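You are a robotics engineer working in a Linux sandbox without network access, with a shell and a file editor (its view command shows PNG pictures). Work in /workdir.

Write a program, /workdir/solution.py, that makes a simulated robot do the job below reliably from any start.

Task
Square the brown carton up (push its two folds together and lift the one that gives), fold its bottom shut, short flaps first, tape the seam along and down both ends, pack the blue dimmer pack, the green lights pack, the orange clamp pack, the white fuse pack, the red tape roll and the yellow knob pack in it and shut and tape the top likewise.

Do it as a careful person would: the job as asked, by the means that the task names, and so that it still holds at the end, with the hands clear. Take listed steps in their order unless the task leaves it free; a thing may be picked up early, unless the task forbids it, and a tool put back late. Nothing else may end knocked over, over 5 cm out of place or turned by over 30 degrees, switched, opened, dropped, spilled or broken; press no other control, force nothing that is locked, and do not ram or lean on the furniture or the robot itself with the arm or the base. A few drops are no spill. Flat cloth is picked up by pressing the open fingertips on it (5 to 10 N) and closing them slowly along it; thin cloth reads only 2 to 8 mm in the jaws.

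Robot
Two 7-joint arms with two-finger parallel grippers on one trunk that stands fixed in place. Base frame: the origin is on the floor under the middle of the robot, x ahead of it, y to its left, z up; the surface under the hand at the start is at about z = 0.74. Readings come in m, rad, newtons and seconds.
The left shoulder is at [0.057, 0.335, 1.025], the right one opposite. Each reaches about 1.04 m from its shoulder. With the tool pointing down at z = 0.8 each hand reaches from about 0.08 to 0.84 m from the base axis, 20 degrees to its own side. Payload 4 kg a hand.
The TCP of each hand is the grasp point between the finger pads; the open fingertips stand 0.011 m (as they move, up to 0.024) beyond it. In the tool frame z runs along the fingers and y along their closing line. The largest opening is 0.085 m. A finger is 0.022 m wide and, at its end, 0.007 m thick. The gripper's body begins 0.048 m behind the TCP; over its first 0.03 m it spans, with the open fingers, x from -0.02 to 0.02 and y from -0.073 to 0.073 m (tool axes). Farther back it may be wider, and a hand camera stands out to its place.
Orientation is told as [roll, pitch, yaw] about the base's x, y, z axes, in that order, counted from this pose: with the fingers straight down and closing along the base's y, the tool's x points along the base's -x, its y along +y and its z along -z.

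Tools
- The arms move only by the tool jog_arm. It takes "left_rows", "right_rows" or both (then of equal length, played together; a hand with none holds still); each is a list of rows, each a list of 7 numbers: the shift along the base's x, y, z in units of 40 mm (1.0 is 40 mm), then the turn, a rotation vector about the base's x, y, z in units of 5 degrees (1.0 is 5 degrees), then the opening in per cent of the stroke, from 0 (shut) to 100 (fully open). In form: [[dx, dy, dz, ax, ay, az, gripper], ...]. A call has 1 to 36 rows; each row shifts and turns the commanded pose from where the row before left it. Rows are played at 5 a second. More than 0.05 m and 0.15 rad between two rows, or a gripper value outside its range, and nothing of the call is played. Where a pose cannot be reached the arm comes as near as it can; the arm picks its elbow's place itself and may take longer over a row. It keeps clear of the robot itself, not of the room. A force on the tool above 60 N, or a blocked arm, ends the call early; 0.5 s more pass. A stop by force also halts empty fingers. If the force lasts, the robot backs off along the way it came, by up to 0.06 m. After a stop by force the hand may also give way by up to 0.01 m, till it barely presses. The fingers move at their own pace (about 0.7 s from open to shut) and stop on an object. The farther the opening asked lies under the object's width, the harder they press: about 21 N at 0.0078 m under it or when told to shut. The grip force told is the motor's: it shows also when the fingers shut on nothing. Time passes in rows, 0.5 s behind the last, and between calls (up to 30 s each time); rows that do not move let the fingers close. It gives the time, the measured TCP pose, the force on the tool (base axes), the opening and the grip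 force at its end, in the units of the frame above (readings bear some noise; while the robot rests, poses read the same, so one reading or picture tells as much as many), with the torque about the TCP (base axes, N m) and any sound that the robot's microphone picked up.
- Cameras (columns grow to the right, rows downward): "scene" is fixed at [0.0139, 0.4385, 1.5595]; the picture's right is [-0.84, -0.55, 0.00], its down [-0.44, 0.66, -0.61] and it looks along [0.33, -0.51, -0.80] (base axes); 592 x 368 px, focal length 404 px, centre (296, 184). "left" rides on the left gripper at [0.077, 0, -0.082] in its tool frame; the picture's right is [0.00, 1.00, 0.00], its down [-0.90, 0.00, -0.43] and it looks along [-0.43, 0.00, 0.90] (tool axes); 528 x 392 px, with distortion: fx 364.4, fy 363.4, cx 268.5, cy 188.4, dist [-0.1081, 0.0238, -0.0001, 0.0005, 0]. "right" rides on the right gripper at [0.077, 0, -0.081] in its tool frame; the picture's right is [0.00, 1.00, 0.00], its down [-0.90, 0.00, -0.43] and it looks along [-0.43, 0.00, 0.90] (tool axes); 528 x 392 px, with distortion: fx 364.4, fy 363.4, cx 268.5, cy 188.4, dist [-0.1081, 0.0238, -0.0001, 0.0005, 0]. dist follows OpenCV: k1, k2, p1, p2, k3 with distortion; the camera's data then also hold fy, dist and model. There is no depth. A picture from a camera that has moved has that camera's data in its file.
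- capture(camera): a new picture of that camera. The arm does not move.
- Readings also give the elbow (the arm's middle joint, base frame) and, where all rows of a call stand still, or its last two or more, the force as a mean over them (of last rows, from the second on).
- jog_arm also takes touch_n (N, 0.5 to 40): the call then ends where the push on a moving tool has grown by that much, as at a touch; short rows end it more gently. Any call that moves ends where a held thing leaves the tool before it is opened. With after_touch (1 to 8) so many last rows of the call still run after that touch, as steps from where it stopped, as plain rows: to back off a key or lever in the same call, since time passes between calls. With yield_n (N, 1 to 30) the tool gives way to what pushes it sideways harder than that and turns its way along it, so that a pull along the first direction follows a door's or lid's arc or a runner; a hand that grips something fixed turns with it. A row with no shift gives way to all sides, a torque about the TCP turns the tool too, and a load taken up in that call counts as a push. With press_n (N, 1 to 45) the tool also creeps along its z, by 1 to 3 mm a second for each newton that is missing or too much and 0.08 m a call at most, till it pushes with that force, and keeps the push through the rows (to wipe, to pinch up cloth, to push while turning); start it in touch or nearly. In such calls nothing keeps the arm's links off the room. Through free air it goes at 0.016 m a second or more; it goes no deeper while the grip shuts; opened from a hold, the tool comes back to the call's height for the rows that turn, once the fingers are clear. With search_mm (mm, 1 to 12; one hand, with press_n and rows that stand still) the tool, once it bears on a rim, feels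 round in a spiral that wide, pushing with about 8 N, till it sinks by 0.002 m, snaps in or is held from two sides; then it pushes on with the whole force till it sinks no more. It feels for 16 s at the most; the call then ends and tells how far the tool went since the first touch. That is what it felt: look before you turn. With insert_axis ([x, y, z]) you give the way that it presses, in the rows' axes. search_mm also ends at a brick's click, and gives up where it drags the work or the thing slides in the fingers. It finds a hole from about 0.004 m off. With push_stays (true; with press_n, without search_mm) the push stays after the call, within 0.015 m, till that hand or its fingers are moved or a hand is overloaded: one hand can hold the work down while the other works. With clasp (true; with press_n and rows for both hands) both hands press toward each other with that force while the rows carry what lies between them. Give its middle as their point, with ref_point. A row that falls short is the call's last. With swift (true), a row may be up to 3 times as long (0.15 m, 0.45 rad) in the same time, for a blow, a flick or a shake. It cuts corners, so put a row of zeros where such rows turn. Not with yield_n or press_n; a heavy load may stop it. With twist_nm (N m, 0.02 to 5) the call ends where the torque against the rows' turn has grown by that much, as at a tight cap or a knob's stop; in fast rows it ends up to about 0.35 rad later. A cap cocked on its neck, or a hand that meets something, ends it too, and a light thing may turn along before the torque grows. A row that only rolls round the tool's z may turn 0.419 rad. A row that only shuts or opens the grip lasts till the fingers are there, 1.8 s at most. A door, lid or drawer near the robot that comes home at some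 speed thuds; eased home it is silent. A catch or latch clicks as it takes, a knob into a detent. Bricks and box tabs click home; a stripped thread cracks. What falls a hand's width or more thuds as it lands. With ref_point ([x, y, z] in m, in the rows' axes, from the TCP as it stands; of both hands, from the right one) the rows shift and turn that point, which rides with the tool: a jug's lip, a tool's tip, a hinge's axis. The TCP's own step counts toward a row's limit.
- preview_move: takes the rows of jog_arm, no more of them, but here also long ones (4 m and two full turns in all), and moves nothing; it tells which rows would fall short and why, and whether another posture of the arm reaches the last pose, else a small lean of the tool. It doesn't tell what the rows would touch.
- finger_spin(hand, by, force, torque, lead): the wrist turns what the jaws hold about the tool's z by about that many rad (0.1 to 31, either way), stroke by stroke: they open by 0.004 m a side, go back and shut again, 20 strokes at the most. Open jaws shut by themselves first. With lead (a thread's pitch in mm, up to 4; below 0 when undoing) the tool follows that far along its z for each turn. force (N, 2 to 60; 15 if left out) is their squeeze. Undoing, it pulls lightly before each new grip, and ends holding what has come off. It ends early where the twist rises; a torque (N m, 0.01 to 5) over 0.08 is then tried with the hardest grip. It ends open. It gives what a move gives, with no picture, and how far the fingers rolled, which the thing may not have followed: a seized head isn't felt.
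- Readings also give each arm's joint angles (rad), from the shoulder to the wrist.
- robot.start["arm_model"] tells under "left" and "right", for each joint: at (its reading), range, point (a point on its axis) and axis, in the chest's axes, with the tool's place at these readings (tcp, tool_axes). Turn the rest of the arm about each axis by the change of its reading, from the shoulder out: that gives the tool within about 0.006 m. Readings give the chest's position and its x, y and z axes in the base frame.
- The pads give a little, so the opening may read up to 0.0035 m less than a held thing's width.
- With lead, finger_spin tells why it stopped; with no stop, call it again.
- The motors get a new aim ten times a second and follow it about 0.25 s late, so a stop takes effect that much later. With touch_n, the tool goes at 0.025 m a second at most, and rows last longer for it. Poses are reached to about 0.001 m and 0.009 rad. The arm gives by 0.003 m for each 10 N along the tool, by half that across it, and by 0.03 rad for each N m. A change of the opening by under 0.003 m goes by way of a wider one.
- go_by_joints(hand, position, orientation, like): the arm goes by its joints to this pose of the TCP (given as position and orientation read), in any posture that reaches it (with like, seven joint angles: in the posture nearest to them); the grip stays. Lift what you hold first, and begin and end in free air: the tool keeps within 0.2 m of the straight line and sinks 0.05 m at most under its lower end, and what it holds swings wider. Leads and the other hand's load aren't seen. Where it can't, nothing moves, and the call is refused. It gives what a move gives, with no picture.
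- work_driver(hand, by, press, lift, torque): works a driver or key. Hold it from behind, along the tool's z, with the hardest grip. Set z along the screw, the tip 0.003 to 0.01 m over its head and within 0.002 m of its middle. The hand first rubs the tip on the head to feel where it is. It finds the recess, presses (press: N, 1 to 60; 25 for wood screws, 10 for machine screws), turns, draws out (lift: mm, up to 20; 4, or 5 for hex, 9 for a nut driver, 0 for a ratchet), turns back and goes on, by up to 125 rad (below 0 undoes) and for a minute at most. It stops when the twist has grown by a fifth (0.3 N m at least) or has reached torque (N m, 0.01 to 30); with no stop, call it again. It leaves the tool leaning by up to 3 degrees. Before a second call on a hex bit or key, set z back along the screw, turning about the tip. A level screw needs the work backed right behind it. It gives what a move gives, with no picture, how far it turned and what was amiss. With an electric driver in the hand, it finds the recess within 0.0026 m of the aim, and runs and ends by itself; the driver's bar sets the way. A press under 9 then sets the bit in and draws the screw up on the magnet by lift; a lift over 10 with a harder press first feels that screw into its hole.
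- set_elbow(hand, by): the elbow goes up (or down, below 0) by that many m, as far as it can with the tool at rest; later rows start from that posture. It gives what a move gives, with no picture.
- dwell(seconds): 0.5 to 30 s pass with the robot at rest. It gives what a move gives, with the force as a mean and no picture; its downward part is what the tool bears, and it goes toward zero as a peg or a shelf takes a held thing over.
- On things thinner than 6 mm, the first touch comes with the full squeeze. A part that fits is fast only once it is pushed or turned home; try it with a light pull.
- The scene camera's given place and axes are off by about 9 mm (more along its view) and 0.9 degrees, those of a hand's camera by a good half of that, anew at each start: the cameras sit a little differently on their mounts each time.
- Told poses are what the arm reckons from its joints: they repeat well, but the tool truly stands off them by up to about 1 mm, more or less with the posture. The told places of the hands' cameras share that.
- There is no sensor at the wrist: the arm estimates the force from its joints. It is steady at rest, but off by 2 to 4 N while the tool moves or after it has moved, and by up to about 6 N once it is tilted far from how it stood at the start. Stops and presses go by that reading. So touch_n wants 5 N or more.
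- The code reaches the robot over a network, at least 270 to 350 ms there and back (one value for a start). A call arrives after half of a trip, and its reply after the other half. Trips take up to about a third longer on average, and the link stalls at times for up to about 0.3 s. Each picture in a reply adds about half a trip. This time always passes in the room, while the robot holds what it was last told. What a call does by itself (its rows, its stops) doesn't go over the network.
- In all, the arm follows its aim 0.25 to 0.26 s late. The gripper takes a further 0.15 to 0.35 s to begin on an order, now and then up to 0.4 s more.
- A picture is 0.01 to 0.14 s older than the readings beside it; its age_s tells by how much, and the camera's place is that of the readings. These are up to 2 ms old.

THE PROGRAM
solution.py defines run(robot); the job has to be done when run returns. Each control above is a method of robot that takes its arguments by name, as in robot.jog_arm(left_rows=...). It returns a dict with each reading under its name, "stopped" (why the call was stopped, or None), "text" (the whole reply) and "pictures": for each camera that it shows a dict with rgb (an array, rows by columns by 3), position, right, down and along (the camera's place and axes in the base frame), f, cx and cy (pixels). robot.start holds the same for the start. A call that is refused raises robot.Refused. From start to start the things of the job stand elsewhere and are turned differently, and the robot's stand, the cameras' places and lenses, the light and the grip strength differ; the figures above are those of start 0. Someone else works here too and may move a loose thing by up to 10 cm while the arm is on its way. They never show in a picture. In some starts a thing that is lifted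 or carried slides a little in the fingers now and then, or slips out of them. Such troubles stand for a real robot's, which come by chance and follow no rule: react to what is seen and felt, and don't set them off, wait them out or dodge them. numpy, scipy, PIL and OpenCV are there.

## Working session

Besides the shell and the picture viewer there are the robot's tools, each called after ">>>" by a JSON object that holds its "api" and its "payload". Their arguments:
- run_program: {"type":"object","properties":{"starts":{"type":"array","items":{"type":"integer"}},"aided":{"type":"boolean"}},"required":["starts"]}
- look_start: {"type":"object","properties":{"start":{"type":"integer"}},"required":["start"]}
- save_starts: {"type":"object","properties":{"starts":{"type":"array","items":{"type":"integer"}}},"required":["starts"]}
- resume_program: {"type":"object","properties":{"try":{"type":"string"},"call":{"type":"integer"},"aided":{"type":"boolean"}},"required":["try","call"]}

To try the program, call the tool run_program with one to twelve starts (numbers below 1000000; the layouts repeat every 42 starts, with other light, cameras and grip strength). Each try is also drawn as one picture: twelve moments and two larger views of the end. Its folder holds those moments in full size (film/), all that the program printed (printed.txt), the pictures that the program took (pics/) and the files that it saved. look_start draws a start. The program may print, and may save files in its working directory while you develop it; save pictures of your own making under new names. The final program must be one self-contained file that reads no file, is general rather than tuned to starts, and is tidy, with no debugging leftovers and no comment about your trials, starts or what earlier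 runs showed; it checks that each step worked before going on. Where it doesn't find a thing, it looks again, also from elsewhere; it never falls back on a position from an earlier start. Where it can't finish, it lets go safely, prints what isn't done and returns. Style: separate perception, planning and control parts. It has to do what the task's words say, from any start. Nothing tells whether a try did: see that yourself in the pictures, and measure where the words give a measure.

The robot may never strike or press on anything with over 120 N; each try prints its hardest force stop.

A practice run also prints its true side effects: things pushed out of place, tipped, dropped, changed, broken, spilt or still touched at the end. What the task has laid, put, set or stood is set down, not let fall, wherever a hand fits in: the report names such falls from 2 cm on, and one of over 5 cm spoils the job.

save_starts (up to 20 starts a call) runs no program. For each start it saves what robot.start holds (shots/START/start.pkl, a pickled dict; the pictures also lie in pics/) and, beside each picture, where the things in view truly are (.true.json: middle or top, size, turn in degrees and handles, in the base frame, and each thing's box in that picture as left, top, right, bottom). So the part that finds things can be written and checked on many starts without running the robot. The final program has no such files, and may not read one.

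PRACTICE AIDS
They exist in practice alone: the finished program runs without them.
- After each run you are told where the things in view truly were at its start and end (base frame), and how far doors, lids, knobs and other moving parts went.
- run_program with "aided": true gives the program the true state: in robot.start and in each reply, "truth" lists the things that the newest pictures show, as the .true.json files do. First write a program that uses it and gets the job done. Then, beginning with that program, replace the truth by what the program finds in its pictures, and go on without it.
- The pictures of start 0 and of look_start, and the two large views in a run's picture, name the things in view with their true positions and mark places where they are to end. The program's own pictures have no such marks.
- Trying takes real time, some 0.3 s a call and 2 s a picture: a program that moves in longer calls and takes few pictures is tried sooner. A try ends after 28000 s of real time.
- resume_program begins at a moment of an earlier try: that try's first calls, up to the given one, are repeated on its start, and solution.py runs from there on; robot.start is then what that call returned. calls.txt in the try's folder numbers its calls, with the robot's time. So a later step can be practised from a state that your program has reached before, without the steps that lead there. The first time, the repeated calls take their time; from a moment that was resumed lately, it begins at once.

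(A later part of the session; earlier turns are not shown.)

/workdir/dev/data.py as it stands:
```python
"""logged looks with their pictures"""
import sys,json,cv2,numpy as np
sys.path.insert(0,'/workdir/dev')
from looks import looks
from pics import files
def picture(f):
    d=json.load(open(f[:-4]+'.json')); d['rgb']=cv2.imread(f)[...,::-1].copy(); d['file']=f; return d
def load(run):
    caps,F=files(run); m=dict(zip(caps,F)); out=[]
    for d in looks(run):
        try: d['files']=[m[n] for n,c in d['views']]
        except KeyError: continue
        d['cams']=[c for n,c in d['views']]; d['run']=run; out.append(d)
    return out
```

```bash
cd /workdir; cat dev/stub.py src/z_debug.py; cat dry.sh dryall.sh; cat dev/mock.py; cat tmp/sub.py
```

```text
# ---- truth-based stand-in for the perception
def shear_of(T):
    W = [t for n, t in T.items() if n in ('brown carton left wall', 'brown carton right wall', 'brown carton back wall')]
    if not W: return 2
    t = max(W, key=lambda t: t['at']); return 180 - t['now'] if 'back' in t['name'] else t['now']
def true_pose(thing, near, T=None):
    T = T or TRUTH
    if thing.name == 'carton':
        parts = {n[13:]: t for n, t in T.items() if n.startswith('brown carton') and n.endswith('flap')}
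        if not parts: c = T['brown carton']; return frame((*c['centre'][:2], TABLE_Z), rz(c['yaw'] + 90))
        newest = max(t['at'] for t in parts.values()); parts = {n: t for n, t in parts.items() if t['at'] >= newest - (2 if thing is not FLAT or near is not None else 99)}
        lw = shear_of(T); P, Y = [], []
        for n, t in parts.items():
            wall, end = n.split()[:2]; a, p = vec(*t['axis']), vec(*t['pivot']); e = 1 if end == 'top' else -1
            if thing in (FLAT, LYING):
                if p[2] > 0.76 and thing is FLAT: return None
                if thing is LYING and wall in ('left', 'right'): continue
                y = a * e * (1 if wall in ('back', 'left') else -1); yaw = atan2(y[1], y[0]) - 90
                ly = {'front': 0, 'back': -0.14 * cos(lw), 'left': 0.0305, 'right': -0.17}[wall]
                P.append(p - rz(yaw) @ vec(e * (RIM - CARD * (wall in ('left', 'right'))), ly, 0)); Y.append(yaw)
            else:
                if abs(a[2]) > 0.1: return None
                inward = np.cross(a, EZ * np.sign(p[2] - TABLE_Z + thing.low[2])); long = wall in ('front', 'back')
                along = a * 0; s = cos(lw) * 0.07
                P.append(p + unit(inward) * (0.0718 * sin(lw) if long else 0.1018))
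                if long: Y.append(yaw_of(near) + wrap(atan2(a[1], a[0]) - yaw_of(near), 180))
        if not Y: return None
        p, yaw = np.mean(P, 0), np.mean(Y)
        if thing is FLAT: return frame((*p[:2], TABLE_Z), rz(yaw))
        if thing is LYING: return frame((*p[:2], TABLE_Z), rz(yaw)) @ frame((0, -0.07 * cos(lw), WIDTH / 2 + CARD), rz(90) @ rx(-90)) if lw > 60 else None
        pv = {n.split()[0]: vec(*t['pivot']) for n, t in parts.items()}
        for a, b in (('left', 'right'), ('front', 'back')):
            if a in pv and b in pv: p = (pv[a] + pv[b]) / 2
        return frame((*p[:2], TABLE_Z - thing.low[2]), rz(yaw))
    if thing is GUN:
        g = T['blue tape gun']; return frame(g['centre'], rz(g['yaw'])) @ frame((0.1415, -0.0505, 0))
    if thing is LEAFLET: L = T['carton leaflet']; return frame((*L['centre'][:2], TABLE_Z), rz(L['yaw'] + 90)) @ frame((-0.097, 0, 0))
    t = T[thing.name]
    if thing is GOODS_BOARD: return frame((*t['centre'][:2], TABLE_Z), rz(t['yaw'] + 90))
    return frame(t['centre'], rz(t['yaw']))
def truth_name(thing): return {'carton': 'brown carton', 'tape gun': 'blue tape gun', 'leaflet': 'carton leaflet'}.get(thing.name, thing.name)
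def state_name(thing): return [k for k, v in globals().items() if v is thing and k.isupper()][0] if thing not in GOODS else thing.name
class Eyes: pass
def error(thing, pose, T):
    per = 90 if thing.name.startswith('yellow') else 360 if thing in (FLAT, GUN) else 180
    R = pose[:3, :3] @ T[:3, :3].T
    return np.r_[(place(pose) - place(T)) * 1000, 0 if 'red' in thing.name else wrap(atan2(R[1, 0], R[0, 0]), per)].round(1)
def log_look(kind, views, **k):
    with open('looks.pkl', 'ab') as f: pickle.dump(dict(kind=kind, views=[v.tag for v in views], reads=[v.read for v in views], n=SPY.n, truth=dict(TRUTH), fresh=True, read=views[-1].read, **k), f)
def truth_for(thing, near, views):
    name = truth_name(thing)
    at = max([t['at'] for n, t in TRUTH.items() if n.startswith(name) and (n.endswith('flap') or name != 'brown carton')], default=-1)
    return true_pose(thing, near) if at >= views[0].tag[0] else None
_locate, _moved_by, _in_hand, _mount_error, _front, _end = locate, moved_by, in_hand, mount_error, table_front, table_end
LAST_FIT = []
_likely = likely
def likely(thing, fit): LAST_FIT[:] = [fit]; return _likely(thing, fit)
def locate(thing, views, near, reach, turn):
    if SPY.mock:
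        if thing.name in SPY.known: return Fit(near, usual_shape(thing), 1, 1, 1)
        SPY.known.add(thing.name)
        return Fit(true_pose(thing, None) if truth_name(thing) in TRUTH else near, usual_shape(thing), 1, 1, 1)
    t = time.time(); out = _locate(thing, views, near, reach, turn); fit = LAST_FIT[0]; T = truth_for(thing, fit.pose, views)
    log_look('find', views, thing=state_name(thing), near=near, reach=reach, turn=turn, fit=tuple(fit))
    say('find' if out else 'NOT FOUND', state_name(thing)[:13], views[-1].tag[1][0], place(fit.pose)[:2].round(3), '%.0f' % yaw_of(fit.pose), 'off %.0f' % (1000 * distance_of(thing, fit.pose, near)),
        'e%.2f c%.2f s%.2f' % fit[2:], *([fit.shape.round().astype(int)] if len(fit.shape) else []), *(() if T is None else ('err', error(thing, fit.pose, T))),
        flaps() if thing.name == 'carton' and TRUTH and os.environ.get('FLAPS') else '')
    return out
def moved_by(thing, views, pose, shape):
    if SPY.mock: return 0
    out = _moved_by(thing, views, pose, shape); fit = LAST_FIT[0]; T = truth_for(thing, pose, views)
    log_look('is_at', views, thing=state_name(thing), near=pose, shape=shape, fit=tuple(fit))
    if out > 0.004 or fit.edges < 0.2 or T is not None and norm(error(thing, pose, T)) > 4: say('moved', state_name(thing)[:13], '%.0f' % (1000 * out), 'e%.2f c%.2f s%.2f' % fit[2:], *(() if T is None else ('true', error(thing, pose, T))))
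    return out
def in_hand(thing, view, tool, grip):
    if SPY.mock: return grip
    out = _in_hand(thing, view, tool, grip); log_look('grip', [view], thing=state_name(thing), tool=tool, grip=grip); true = ''
    if thing is GUN and 'blue tape gun' in TRUTH:
        G = tool @ inverse(GUN_GRIP); g = TRUTH['blue tape gun']; c = apply(inverse(G), g['centre']); h = apply(inverse(G), g['handles'][0])
        a = atan2(h[2] - c[2], c[0] - h[0]); m = (c + h) / 2; T = inverse(frame([m[0], 0, m[2]], ry(a)) @ frame([0.1885, 0, 0])) @ GUN_GRIP
        true = 'true %s %.1f' % (((place(T) - place(grip)) * 1000).round(), np.degrees(turn_between(grip, T)[1]))
    elif thing.name in TRUTH: true = 'true %s tilt %s' % ((-1000 * apply(grip @ inverse(tool), TRUTH[thing.name]['centre'])).round(), TRUTH[thing.name]['tilt'])
    say('in hand', 'NONE' if out is None else '%s %.1f' % (((place(out) - place(grip)) * 1000).round(), np.degrees(turn_between(grip, out)[1])), true)
    return out
def mount_error(views):
    if SPY.mock: return np.eye(4)
    log_look('calibrate', views); M = _mount_error(views); say('mount', len(views), (place(M) * 1000).round(1), np.degrees(turn_between(np.eye(4), M)).round(2)); return M
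def bench_shift():
    c = (TRUTH['carton leaflet']['centre'][:2] - vec(0.66, -0.195)) if 'carton leaflet' in TRUTH else vec(*TRUTH['goods board']['centre'][:2]) - (0.39, 0.14)
    return np.round(c / 0.05) * 0.05
def table_front(views): return 0.198 + bench_shift()[0] if SPY.mock else _front(views)
def table_end(views, front):
    if SPY.mock: return -0.744 + bench_shift()[1]
    log_look('bench', views); out = _end(views, front); say('table', round(front, 3), out and round(out, 3)); return out
_seam, _leg = seam_taped, leg_length
def seam_taped(view, box): return 1 if SPY.mock else (log_look('tape', [view], near=box), round(_seam(view, box), 2))[1]
def leg_length(view, box, end): return 0.05 if SPY.mock else round(_leg(view, box, end), 3)
def packed(job, good, hand):
    if SPY.mock: return
    log_look('packed', [job.view(hand)], thing=good.name, near=job.box); t = TRUTH.get(good.name)
    if t: say('packed', good.name, (apply(inverse(job.box), t['centre']) * 1000).round(0), '%.0f' % wrap(t['yaw'] - yaw_of(job.box), 180), t['tilt'])
_view = Job.view
class Blank: told = np.eye(4)
def _spy_view(self, camera):
    view = (SPY.capture(camera=camera), Blank())[1] if SPY.mock else _view(self, camera)
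    view.tag, view.read = (SPY.n, camera), {a: b for a, b in SPY.last.items() if a not in ('pictures', 'truth', 'text')}
    return view
Job.view = _spy_view

# ---------------------------------------------------------------- debugging (not in the final program)
import sys, traceback, pickle, time, os
np.set_printoptions(precision=4, suppress=True, linewidth=170)
TRUTH = {}; T0 = time.time()
class Spy:
    def __init__(s, robot):
        s.r = robot; s.n = 0; s.known = set(); s.mock = type(robot).__name__ == 'Mock'; s.start = dict(robot.start); s.Refused = robot.Refused; s.last = s.start
        if 'arm_model' not in s.start:
            s.start['arm_model'] = pickle.load(open('/workdir/shots/19/start.pkl', 'rb'))['arm_model']
        s.note(robot.start)
    def note(s, r):
        for t in r.get('truth') or []: TRUTH[t['name']] = dict(t, at=s.n)
    def __getattr__(s, name):
        def f(**k):
            try: r = getattr(s.r, name)(**k)
            except s.Refused as e:
                s.n += 1; say('REFUSED', name, e, {a: np.round(b, 2) for a, b in k.items() if a in ('like', 'position')}, np.round(s.last[k.get('hand', 'left') + '_joint angles'], 2)); raise
            s.n += 1; s.note(r)
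            if 'left_position' in r:
                s.last = r
                if not s.mock:
                    with open('log.txt', 'a') as fh: fh.write(repr((s.n, name, k, {a: b for a, b in r.items() if a not in ('text', 'pictures', 'truth')})) + '\n')
                extra = [l for l in r['text'].split('\n') if not l.startswith(('t:', 'left_', 'right_', 'chest', 'left joints', 'right joints', 'hardest', 'stops so', 'heard: rip', 'right hand out of reach, approached as far as the arm can: row 1'))]
                if extra or r['stopped']: print(f'  [{s.n}] TEXT', [e[:150] for e in extra] or r['stopped'])
            return r
        return f
SPY = None
def say(*a): print(f"[{SPY.n} {SPY.last['t']:.0f}s]", *a)
def flaps(): return ' '.join(f"{''.join(w[0] for w in n.split()[2:])}={x['now']:.0f}" for n, x in sorted(TRUTH.items()) if n.startswith('brown') and 'now' in x and abs(x['now']) > 2.5 and n.split()[2:] not in (['back', 'wall'], ['right', 'wall']))
def report(arms, tag=''):
    if SPY.mock: return
    def state(h):
        e = (place(arms.pose(h)) - place(arms.aim[h])) * 1000
        return f"{h[0].upper()} F{arms.force(h).round(0)} e{e.round(0)} w{arms.width(h)*1000:.1f}"
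    say(tag, state('left'), state('right'))
def save(i, job):
    if SPY.mock: return
    arms = job.arms; arms.play()
    pickle.dump(dict(n=SPY.n, step=i, aim=arms.aim, opening=arms.opening, load=arms.load, room=job.room.__dict__, truth=TRUTH, poses=job.poses, carton=state_name(job.carton), grip=job.grip,
                     mounts=job.mounts, shape=job.shape, holding=arms.holding), open(f'ck_{i}.pkl', 'wb'))
def load(job):
    d = pickle.load(open(open('/workdir/resume.txt').read().strip(), 'rb')); arms = job.arms
    SPY.n = d['n']; arms.aim, arms.opening, arms.load = d['aim'], d['opening'], d['load']
    job.room.__dict__.update(d['room']); job.poses = d['poses']; job.carton = globals()[d['carton']]; job.grip = d['grip']; job.mounts, job.shape, arms.holding = d['mounts'], d['shape'], d['holding']
    for k, v in d['truth'].items(): TRUTH.setdefault(k, v)
    return d['step']
def main(robot):
    job = Job(robot); first = load(job) if robot.start['t'] > 1 else 0
    last = int(open('/workdir/last.txt').read()) if os.path.exists('/workdir/last.txt') else 99
    for i, (name, step) in list(enumerate(job.steps()))[first:last + 1]:
        save(i, job); say('STEP', i, name, 'call', SPY.n, 'cpu %.0f real %.0f' % (time.process_time(), time.time() - T0)); step()
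    say('DONE')
def run(robot):
    global SPY
    out = sys.stdout
    if type(robot).__name__ != 'Mock': sys.stdout = open('out.txt', 'w', buffering=1)
    SPY = Spy(robot)
    try: main(SPY)
    except Exception: say('FAILED', traceback.format_exc()[-700:] if not isinstance(sys.exc_info()[1], Trouble) else (sys.exc_info()[1], [f.name for f in traceback.extract_tb(sys.exc_info()[2])][2:]))
    sys.stdout = out
_check = Arms.check_hold
Arms.check_hold = lambda self: None if SPY.mock else _check(self)
def why(pl, hand, path, load, touches):
    ch = pl.chains[hand]; path, = refine(path)
    span = norm([apply(M, (0, 0, -0.3095)) - ch.shoulder for M in path], axis=1)
    s = f'{hand} span {span.min():.2f}-{span.max():.2f}'
    q = ch.postures(path[0])
    if not len(q): return s + ' no posture'
    c, miss = ch.track(q, path); cost, b = pl.rate(hand, c, load, touches); cost += BARRED * (miss > LOST); i = cost.argmin(); b = b[i]
    hg = pl.room.gap(b[:, HAND], touches); mg = np.minimum(c[i] - ch.limits[:, 0], ch.limits[:, 1] - c[i])
    return s + ' cost %.1f arm %.3f hand %.3f@%s own %.3f margin %.2f@%s jump %.2f miss %.3f n %d/%d' % (cost[i], pl.room.gap(b[:, 2:ARM.stop]).min(), hg.min(), tuple(map(int, np.unravel_index(hg.argmin(), hg.shape))), ball_gap(b[:, :len(UPPER_ARM)], b[:, HAND]).min(), mg.min(), tuple(map(int, np.unravel_index(mg.argmin(), mg.shape))), np.abs(np.diff(c[i], axis=0)).max() if len(path) > 1 else 0, miss[i], (cost < 100).sum(), len(path))
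_choose = Planner.choose
def _spy_choose(self, arms, ways, touches):
    t = time.time(); best = _choose(self, arms, ways, touches)
    caller = [f.name for f in traceback.extract_stack() if f.name not in ('approach', '_spy_choose', 'reach_for', '<lambda>')][-2:]
    if best[0] > float(os.environ.get('SHOW', 2.5)) * len(ways): say('  plan', *caller, '%.1fs' % (time.time() - t), 'cost %.1f' % best[0], [(h[0], '%.1f' % p.cost, [w is p.way for w in ways[h]].index(True), len(p.lead), len(p.postures)) for h, p in best[1] or ()])
    if best[1] is None and os.environ.get('WHY'):
        for h in ways:
            for i, w in enumerate(ways[h][:30]): print('     ', i, why(self, h, w.path, arms.load[h], touches))
    return best
Planner.choose = _spy_choose
_rate = Planner.rate
def _spy_rate(self, hand, course, load, touches=None):
    cost, b = _rate(self, hand, course, load, touches)
    if os.environ.get('LEAD') and touches is None:
        ch = self.chains[hand]; i = cost.argmin(); hg = self.room.gap(b[i][:, HAND]); ag = self.room.gap(b[i][:, 2:ARM.stop]); own = ball_gap(b[i][:, :len(UPPER_ARM)], b[i][:, HAND])
        print('      lead', hand, len(course), 'cost %.1f arm %.3f@%s hand %.3f@%s own %.3f@%d margin %.2f jump %.2f' % (cost[i], ag.min(), np.unravel_index(ag.argmin(), ag.shape)[0], hg.min(), tuple(map(int, np.unravel_index(hg.argmin(), hg.shape))), own.min(), own.argmin(), ch.margin(course[i]).min(), np.abs(np.diff(course[i], axis=0)).max()))
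    return cost, b
Planner.rate = _spy_rate
_easiest = Job.easiest
def _spy_easiest(self, thing, spots, costs, count=1):
    t = time.time(); best = _easiest(self, thing, spots, costs, count); p = best[0]
    say('  spot', traceback.extract_stack()[-2].name, '%.1fs' % (time.time() - t), place(p)[:2].round(3), '%.0f' % yaw_of(p), '%.1f' % self.clearance(thing, p), np.round(list(costs(p)), 1))
    return best
Job.easiest = _spy_easiest
#!/bin/bash
cd /workdir/tmp/w; OMP_NUM_THREADS=1 OPENBLAS_NUM_THREADS=1 python3 -u ../../dev/mock.py "$@" | cut -c1-${W:-200} | grep -v "\] lag\|\] push\|\] 0$\|\] \[\]"
#!/bin/bash
cd /workdir; cp solution.py tmp/sol_mock.py; mkdir -p tmp/dry; L=${@:-$(seq 0 41)}
for n in $L; do echo $n; done | SOL=/workdir/tmp/sol_mock.py nice xargs -P 2 -I{} sh -c './dry.sh {} > tmp/dry/{}.txt 2>&1'
"""Kinematics-only stand-in for the robot: checks that plans exist and rows are legal."""
import os,sys,pickle,json,numpy as np
from scipy.spatial.transform import Rotation as Rot
sys.path.insert(0,'/workdir/dev'); from layouts import things
class Refused(Exception): pass
class Mock:
    offline=True; Refused=Refused
    def __init__(s,S,n):
        s.S=S; s.start=pickle.load(open(f'/workdir/shots/{n}/start.pkl','rb'))
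        s.start['truth']=things(n)
        s.k={h:S['Chain'](s.start['arm_model'][h],np.array(s.start['chest position'])) for h in S['HANDS']}
        s.q={h:np.array(s.start[h+'_joint angles']) for h in s.k}; s.t=0; s.w={h:0.085 for h in s.k}
        s.cmd={h:s.pose(h) for h in s.k}
    def pose(s,h):
        p,R,_,_=s.k[h].forward(s.q[h][None]); return s.S['frame'](p[0],R[0])
    def reply(s):
        r=dict(stopped=None,text='t:',t=s.t,pictures={c:None for c in ('left','right','scene')})
        for h in s.k:
            M=s.pose(h); r[h+'_position']=M[:3,3].tolist(); r[h+'_orientation']=Rot.from_matrix(M[:3,:3]@s.S['DOWN']).as_euler('xyz').tolist()
            r[h+'_joint angles']=s.q[h].tolist(); r[h+'_ft_force']=[0,0,0]; r[h+'_wrist_torque']=[0,0,0]; r[h+'_width']=s.w[h]; r[h+'_grasp_force']=0
        return r
    def jog_arm(s,left_rows=None,right_rows=None,**k):
        n=0
        for h,rows in (('left',left_rows),('right',right_rows)):
            worst=0;mg=9
            for r in rows or ():
                d=np.array(r[:3])*0.04; a=np.radians(r[3:6])*5
                assert np.linalg.norm(d)<=0.0501 and np.linalg.norm(a)<=0.1501,r
                s.cmd[h]=s.S['frame'](s.cmd[h][:3,3]+d,Rot.from_rotvec(a).as_matrix()@s.cmd[h][:3,:3])
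                c,m=s.k[h].track(s.q[h][None],[s.cmd[h]]); s.q[h]=c[0,0]; worst=max(worst,m[0]); mg=min(mg,s.k[h].margin(s.q[h])); s.w[h]=r[6]*0.00085
            if worst>0.02 or mg<0.03: print('  MOCK',h,'miss %.3f margin %.2f'%(worst,mg))
            n=max(n,len(rows or ()))
        s.t+=n*0.2+0.9; return s.reply()
    def go_by_joints(s,hand,position,orientation,like):
        s.q[hand]=np.array(like); s.cmd[hand]=s.S['frame'](position,Rot.from_euler('xyz',orientation).as_matrix()@s.S['DOWN']); s.t+=3.2; return s.reply()
    def capture(s,camera): s.t+=0.5; return s.reply()
    def dwell(s,seconds): s.t+=seconds; return s.reply()
    def set_elbow(s,hand,by):
        c,r=s.k[hand].elbow_choices(s.q[hand][None],s.cmd[hand]); s.q[hand]=c[0,np.abs(r[0]-by).argmin()]; s.t+=3; return s.reply()
if __name__=='__main__':
    for n in sys.argv[1:]:
        S={}; exec(compile(open(os.environ.get('SOL','/workdir/solution.py')).read(),'solution.py','exec'),S); print('=====',n); S['run'](Mock(S,int(n)))
def sub(f,a,b,n=1):
    f={'A':'src/a_geometry.py','P':'src/b_planning.py','M':'src/c_moves.py','C':'src/d_control.py','E':'src/e_perception.py','S':'src/f_steps.py','Z':'src/z_debug.py','T':'dev/stub.py'}.get(f,f); f='/workdir/'+f
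    s=open(f).read(); assert a in s,(f,a); open(f,'w').write(s.replace(a,b) if n==0 else s.replace(a,b,n))
```

```bash
cd /workdir; ls runs | tail -14; grep STEP runs/050_start19/out.txt; cat tmp/p13.py; cat dev/pv.py
```

```text
048_start37
049_start19
049_start26
049_start37
050_start19
050_start26
051_start44
051_start45
051_start46
051_start47
051_start48
051_start49
051_start50
051_start51
[0 0s] STEP 0 find the things call 0
[25 49s] STEP 1 square the carton up call 25
[47 120s] STEP 2 stand it bottom up call 47
[67 190s] STEP 3 fold its bottom shut call 67
[83 243s] STEP 4 tape its bottom call 83
[137 378s] STEP 5 turn it over call 137
[160 460s] STEP 6 pack the blue dimmer pack call 160
[173 498s] STEP 7 pack the green lights pack call 173
[183 519s] STEP 8 pack the orange clamp pack call 183
[193 544s] STEP 9 pack the white fuse pack call 193
[203 565s] STEP 10 pack the red tape roll call 203
[213 585s] STEP 11 pack the yellow knob pack call 213
[223 607s] STEP 12 fold its top shut call 223
exec(open('/workdir/dev/pv.py').read())
import resource
ims=[]
for run in sys.argv[1:]:
  d=[d for d in load(run) if d['kind']=='bench'][0]
  V=[mkview(f,c,r) for f,c,r in zip(d['files'],d['cams'],d['reads'])]
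  places=np.arange(0.1,0.58,0.002); along=np.arange(-0.6,0.4,0.01)[:,None]*EY; points=places[:,None,None]*EX+along+EZ*TABLE_Z; tot=0
  for v in V:
    (i,ci),(o,co)=((v.at(v.colour('wood'),p),v.at(v.clear,p)) for p in (points+0.008*EX,points-0.008*EX))
    c=ndimage.uniform_filter1d(((i-o)*ci*co).sum(1),7); tot=tot+c; print(run,v.cam,places[c.argmax()].round(3),c.max().round())
    if run==sys.argv[1]: ims+=[v.rgb,np.uint8(255*np.dstack([v.colour('wood')]*3))]
  print([(places[j].round(3),tot[j].round()) for j in range(1,len(tot)-1) if tot[j]>10 and tot[j]==tot[max(0,j-8):j+8].max()])
sheet(ims,4,0.55)
d=[d for d in load('051_start50') if d['kind']=='find'][0]; V=views(d); locate(LEAFLET,V,d['near'],d['reach'],d['turn']); locate(FLAT,V,stand(.4,-.1,0,FLAT),(.12,.2),40)
print(resource.getrusage(0).ru_maxrss/1e3,'MB')
"""offline perception bench"""
import sys,time,glob,os,pickle
sys.path.insert(0,'/workdir/dev')
from data import *
for _f in sorted(glob.glob('/workdir/src/[a-c]_*.py'))+sorted(glob.glob('/workdir/src/e[0-9]_*.py')): exec(compile(open(_f).read(),_f,'exec'))
np.set_printoptions(precision=3,suppress=True,linewidth=170)
_s=open('/workdir/dev/stub.py').read(); exec(_s[_s.index('def shear_of'):_s.index('class Eyes')])
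_st=pickle.load(open('/workdir/shots/19/start.pkl','rb')); PL=Planner(_st,Room())
def tool(read,h): return frame(read[h+'_position'],Rotation.from_euler('xyz',read[h+'_orientation']).as_matrix()@DOWN)
def mkview(f,cam,read,mount=None):
    v=View(picture(f),np.eye(4)); v.file=f; v.cam=cam
    if mount is not None: v.pose=v.told@mount
    if cam!='scene':
        for c in finger_hulls(read[cam+'_width']): v.hide_hull(apply(tool(read,cam),c))
    for h in HANDS:
        if h!=cam: v.hide_balls(PL.chains[h].balls(np.array(read[h+'_joint angles'])))
    return v
def mounts(run):
    f=f'/workdir/runs/{run}/mounts.pkl'
    if not os.path.exists(f):
        L=load(run); M={d['cams'][0]:mount_error([mkview(*a) for a in zip(d['files'],d['cams'],d['reads'])]) for d in L if d['kind']=='calibrate'} or {h:mount_error([mkview(x,c,d['read']) for d in L for x,c in zip(d['files'],d['cams']) if c==h and d['kind'] in('bench','find','tape','calibrate')][:22]) for h in HANDS}
        M['scene']=np.eye(4); pickle.dump(M,open(f,'wb'))
    return pickle.load(open(f,'rb'))
def views(d):
    M=mounts(d['run']); return [mkview(f,c,r,M[c]) for f,c,r in zip(d['files'],d['cams'],d.get('reads') or [d['read']]*9)]
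def sheet(ims,cols,scale=1,out='/workdir/tmp/m.png'):
    ims=[cv2.resize(i,None,fx=scale,fy=scale,interpolation=cv2.INTER_AREA) if scale!=1 else i for i in ims]
    H=max(i.shape[0] for i in ims);W=max(i.shape[1] for i in ims)
    ims=[cv2.copyMakeBorder(i,0,H-i.shape[0],0,W-i.shape[1],0) for i in ims]
    while len(ims)%cols: ims.append(np.zeros_like(ims[0]))
    cv2.imwrite(out,np.vstack([np.hstack(ims[i:i+cols]) for i in range(0,len(ims),cols)])[...,::-1])
def draw(v,thing,pose,shape,colour=(0,255,0),im=None):
    im=v.rgb.copy() if im is None else im; m=marks_of(model_of(thing,shape),pose,v,0.004); u,w,_=v.pixels(apply(pose,m.points))
    for a,b in zip(u,w):
        if abs(a)<2000 and abs(b)<2000: cv2.circle(im,(int(a*16),int(b*16)),8,colour,-1,cv2.LINE_AA,4)
    return im
def label(im,t): cv2.putText(im,t,(4,18),0,0.6,(255,255,0),1,cv2.LINE_AA); return im
def thing_of(d):
    t=globals().get(d['thing']) or [g for g in GOODS if g.name==d['thing']][0]
    if t in (TUBE,OPEN):
        a=[x['now'] for n,x in d['truth'].items() if n.startswith(('brown carton left','brown carton right')) and n.endswith(('bottom' if t is TUBE else 'top')+' flap') and x['at']>=d['n']-12]
        if a and max(a)>45: t=BOTTOM_BEGUN if t is TUBE else TOP_BEGUN
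    return t
def error(thing,pose,T):
    per=90 if thing.name.startswith('yellow') else 360 if thing in (FLAT,GUN) else 180
    R=pose[:3,:3]@T[:3,:3].T
    return np.r_[(place(pose)-place(T))[:2]*1000, 0 if 'red' in thing.name else wrap(atan2(R[1,0],R[0,0]),per)]
```

```bash
cd /workdir; for n in 44 45 46 47 48 49 50 51; do echo == $n; tail -n 4 runs/051_start$n/out.txt | cut -c1-220; grep STEP runs/051_start$n/out.txt | tail -2; done; ls runs/051_start49; ls runs/051_start49/pics | head -30
```

```text
== 44
[19 33s] find LEAFLET r [ 0.679 -0.255] -4 off 35 e0.34 c0.61 s0.54 
[19 33s] find FLAT r [ 0.529 -0.139] 4 off 65 e0.43 c0.95 s1.00 err [1.7 2.5 0.  0. ] 
[19 33s] find GUN r [ 0.668 -0.612] 15 off 79 e0.36 c0.56 s0.95 err [ 4.5 -2.3  0.   0.1] 
[19 33s] find GOODS_BOARD l [0.478 0.087] 1 off 117 e0.53 c0.65 s1.00 err [ 0.   1.   0.  -0.2] 
[0 0s] STEP 0 find the things call 0 cpu 0 real 0
== 45
[19 34s] find FLAT r [ 0.476 -0.269] -12 off 53 e0.45 c0.93 s0.99 err [ 2.3 -1.1  0.  -0.3] 
[19 34s] find GUN r [ 0.652 -0.731] -4 off 70 e0.44 c0.49 s1.00 err [ 2.4 -2.3  0.  -0.1] 
[19 34s] find GOODS_BOARD l [ 0.567 -0.005] 1 off 196 e0.51 c0.64 s1.00 err [ 2.  -0.4  0.   0.3] 
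[19 34s] NOT FOUND blue dimmer p l [ 0.464 -0.012] -0 off 104 e0.18 c0.86 s1.00 err [-200.5  -61.3  -11.    86.6] 
[0 0s] STEP 0 find the things call 0 cpu 0 real 0
== 46
[19 32s] find LEAFLET r [ 0.598 -0.192] 0 off 14 e0.39 c0.71 s0.48 err [ 2.6 16.   0.  -0.7] 
[19 32s] find FLAT r [ 0.39  -0.125] 18 off 99 e0.44 c1.02 s0.94 err [-2.1  0.4  0.   0.4] 
[19 32s] find GUN r [ 0.587 -0.594] 5 off 85 e0.43 c0.49 s0.96 err [-0.1 -1.   0.   0.2] 
[19 32s] find GOODS_BOARD l [0.439 0.139] 0 off 125 e0.52 c0.77 s1.00 err [-1.1 -0.8  0.   0.1] 
[0 0s] STEP 0 find the things call 0 cpu 0 real 0
== 47
[19 35s] find white fuse pa l [0.389 0.037] -86 off 94 e0.56 c0.95 s1.00 err [-0.7  0.6  0.  -0.2] 
[19 35s] find red tape roll l [0.293 0.141] -60 off 109 e0.45 c0.97 s1.00 err [ 0.5 -1.   0.5  0. ] 
[19 35s] find yellow knob p l [0.292 0.037] 87 off 146 e0.49 c0.85 s1.00 err [-0.4  0.6  0.   0.6] 
[19 35s] STEP 1 square the carton up call 19 cpu 27 real 104
[0 0s] STEP 0 find the things call 0 cpu 0 real 0
[19 35s] STEP 1 square the carton up call 19 cpu 27 real 104
== 48
[19 32s] find GUN r [ 0.653 -0.561] 5 off 49 e0.44 c0.53 s0.96 err [ 0.2 -1.9  0.   0.1] 
[19 32s] find GOODS_BOARD l [0.49 0.14] 0 off 126 e0.51 c0.82 s1.00 err [-0.1  0.   0.   0.2] 
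[19 32s] find blue dimmer p l [0.589 0.192] -88 off 168 e0.42 c0.98 s1.00 err [-0.5  0.2  0.   0.2] 
[19 32s] find green lights  l [0.59  0.086] -91 off 174 e0.43 c0.77 s1.00 err [-0.4  0.1  0.   0.8] 
[0 0s] STEP 0 find the things call 0 cpu 0 real 0
== 49
    return self.poses['carton']
           ~~~~~~~~~~^^^^^^^^^^
KeyError: 'carton'

[0 0s] STEP 0 find the things call 0 cpu 0 real 0
== 50
[40 108s]   spot lay_ready 0.1s [ 0.4   -0.159] 0 0.0 [0.6 0. ]
[40 108s]   plan square_up lay_ready 0.9s cost 100.0 []
[43 118s] pressed L F[-2.  3. 13.] e[ 0. -1.  7.] w85.5 R F[2. 0. 2.] e[-0. -0.  0.] w85.3
[44 121s] FAILED (Trouble('the flat carton does not slide into place'), ['square_up', 'lay_ready'])
[0 0s] STEP 0 find the things call 0 cpu 0 real 0
[22 37s] STEP 1 square the carton up call 22 cpu 25 real 105
== 51
[19 31s] find LEAFLET r [ 0.616 -0.199] 2 off 15 e0.41 c0.61 s0.54 err [ 4.9  1.   0.  -0.8] 
[19 31s] find FLAT r [ 0.411 -0.164] 4 off 74 e0.44 c1.04 s1.00 err [-0.   0.6  0.   0.4] 
[19 31s] find GUN r [ 0.6   -0.581] 12 off 87 e0.41 c0.51 s0.98 err [ 1.7 -3.3  0.  -0.1] 
[19 31s] find GOODS_BOARD l [0.44 0.14] 0 off 124 e0.52 c0.73 s1.00 err [-0.1  0.   0.   0.1] 
[0 0s] STEP 0 find the things call 0 cpu 0 real 0
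calls.txt
ck_0.pkl
film
film.png
log.txt
looks.pkl
out.txt
pics
printed.txt
solution.py
000_left.json
000_left.png
000_right.json
000_right.png
000_scene.json
000_scene.png
002_left.json
002_left.png
003_right.json
003_right.png
006_left.json
006_left.png
007_right.json
007_right.png
008_scene.json
008_scene.png
010_left.json
010_left.png
011_right.json
011_right.png
014_left.json
014_left.png
015_right.json
015_right.png
017_left.json
017_left.png
019_right.json
019_right.png
027_left.json
027_left.png
```

```bash
cd /workdir; python3 tmp/p13.py 051_start49 051_start50 2>&1 | tail -30
```

```text
051_start49 left 0.43 19.0
051_start49 left 0.19 29.0
051_start49 right 0.278 2.0
051_start49 right 0.198 3.0
051_start49 scene 0.442 2.0
[(np.float64(0.19), np.float32(30.0)), (np.float64(0.43), np.float32(37.0))]
051_start50 left 0.484 10.0
051_start50 left 0.252 34.0
051_start50 right 0.554 5.0
051_start50 right 0.252 4.0
051_start50 scene 0.478 9.0
[(np.float64(0.19), np.float32(15.0)), (np.float64(0.252), np.float32(38.0)), (np.float64(0.484), np.float32(14.0))]
669.604 MB
```

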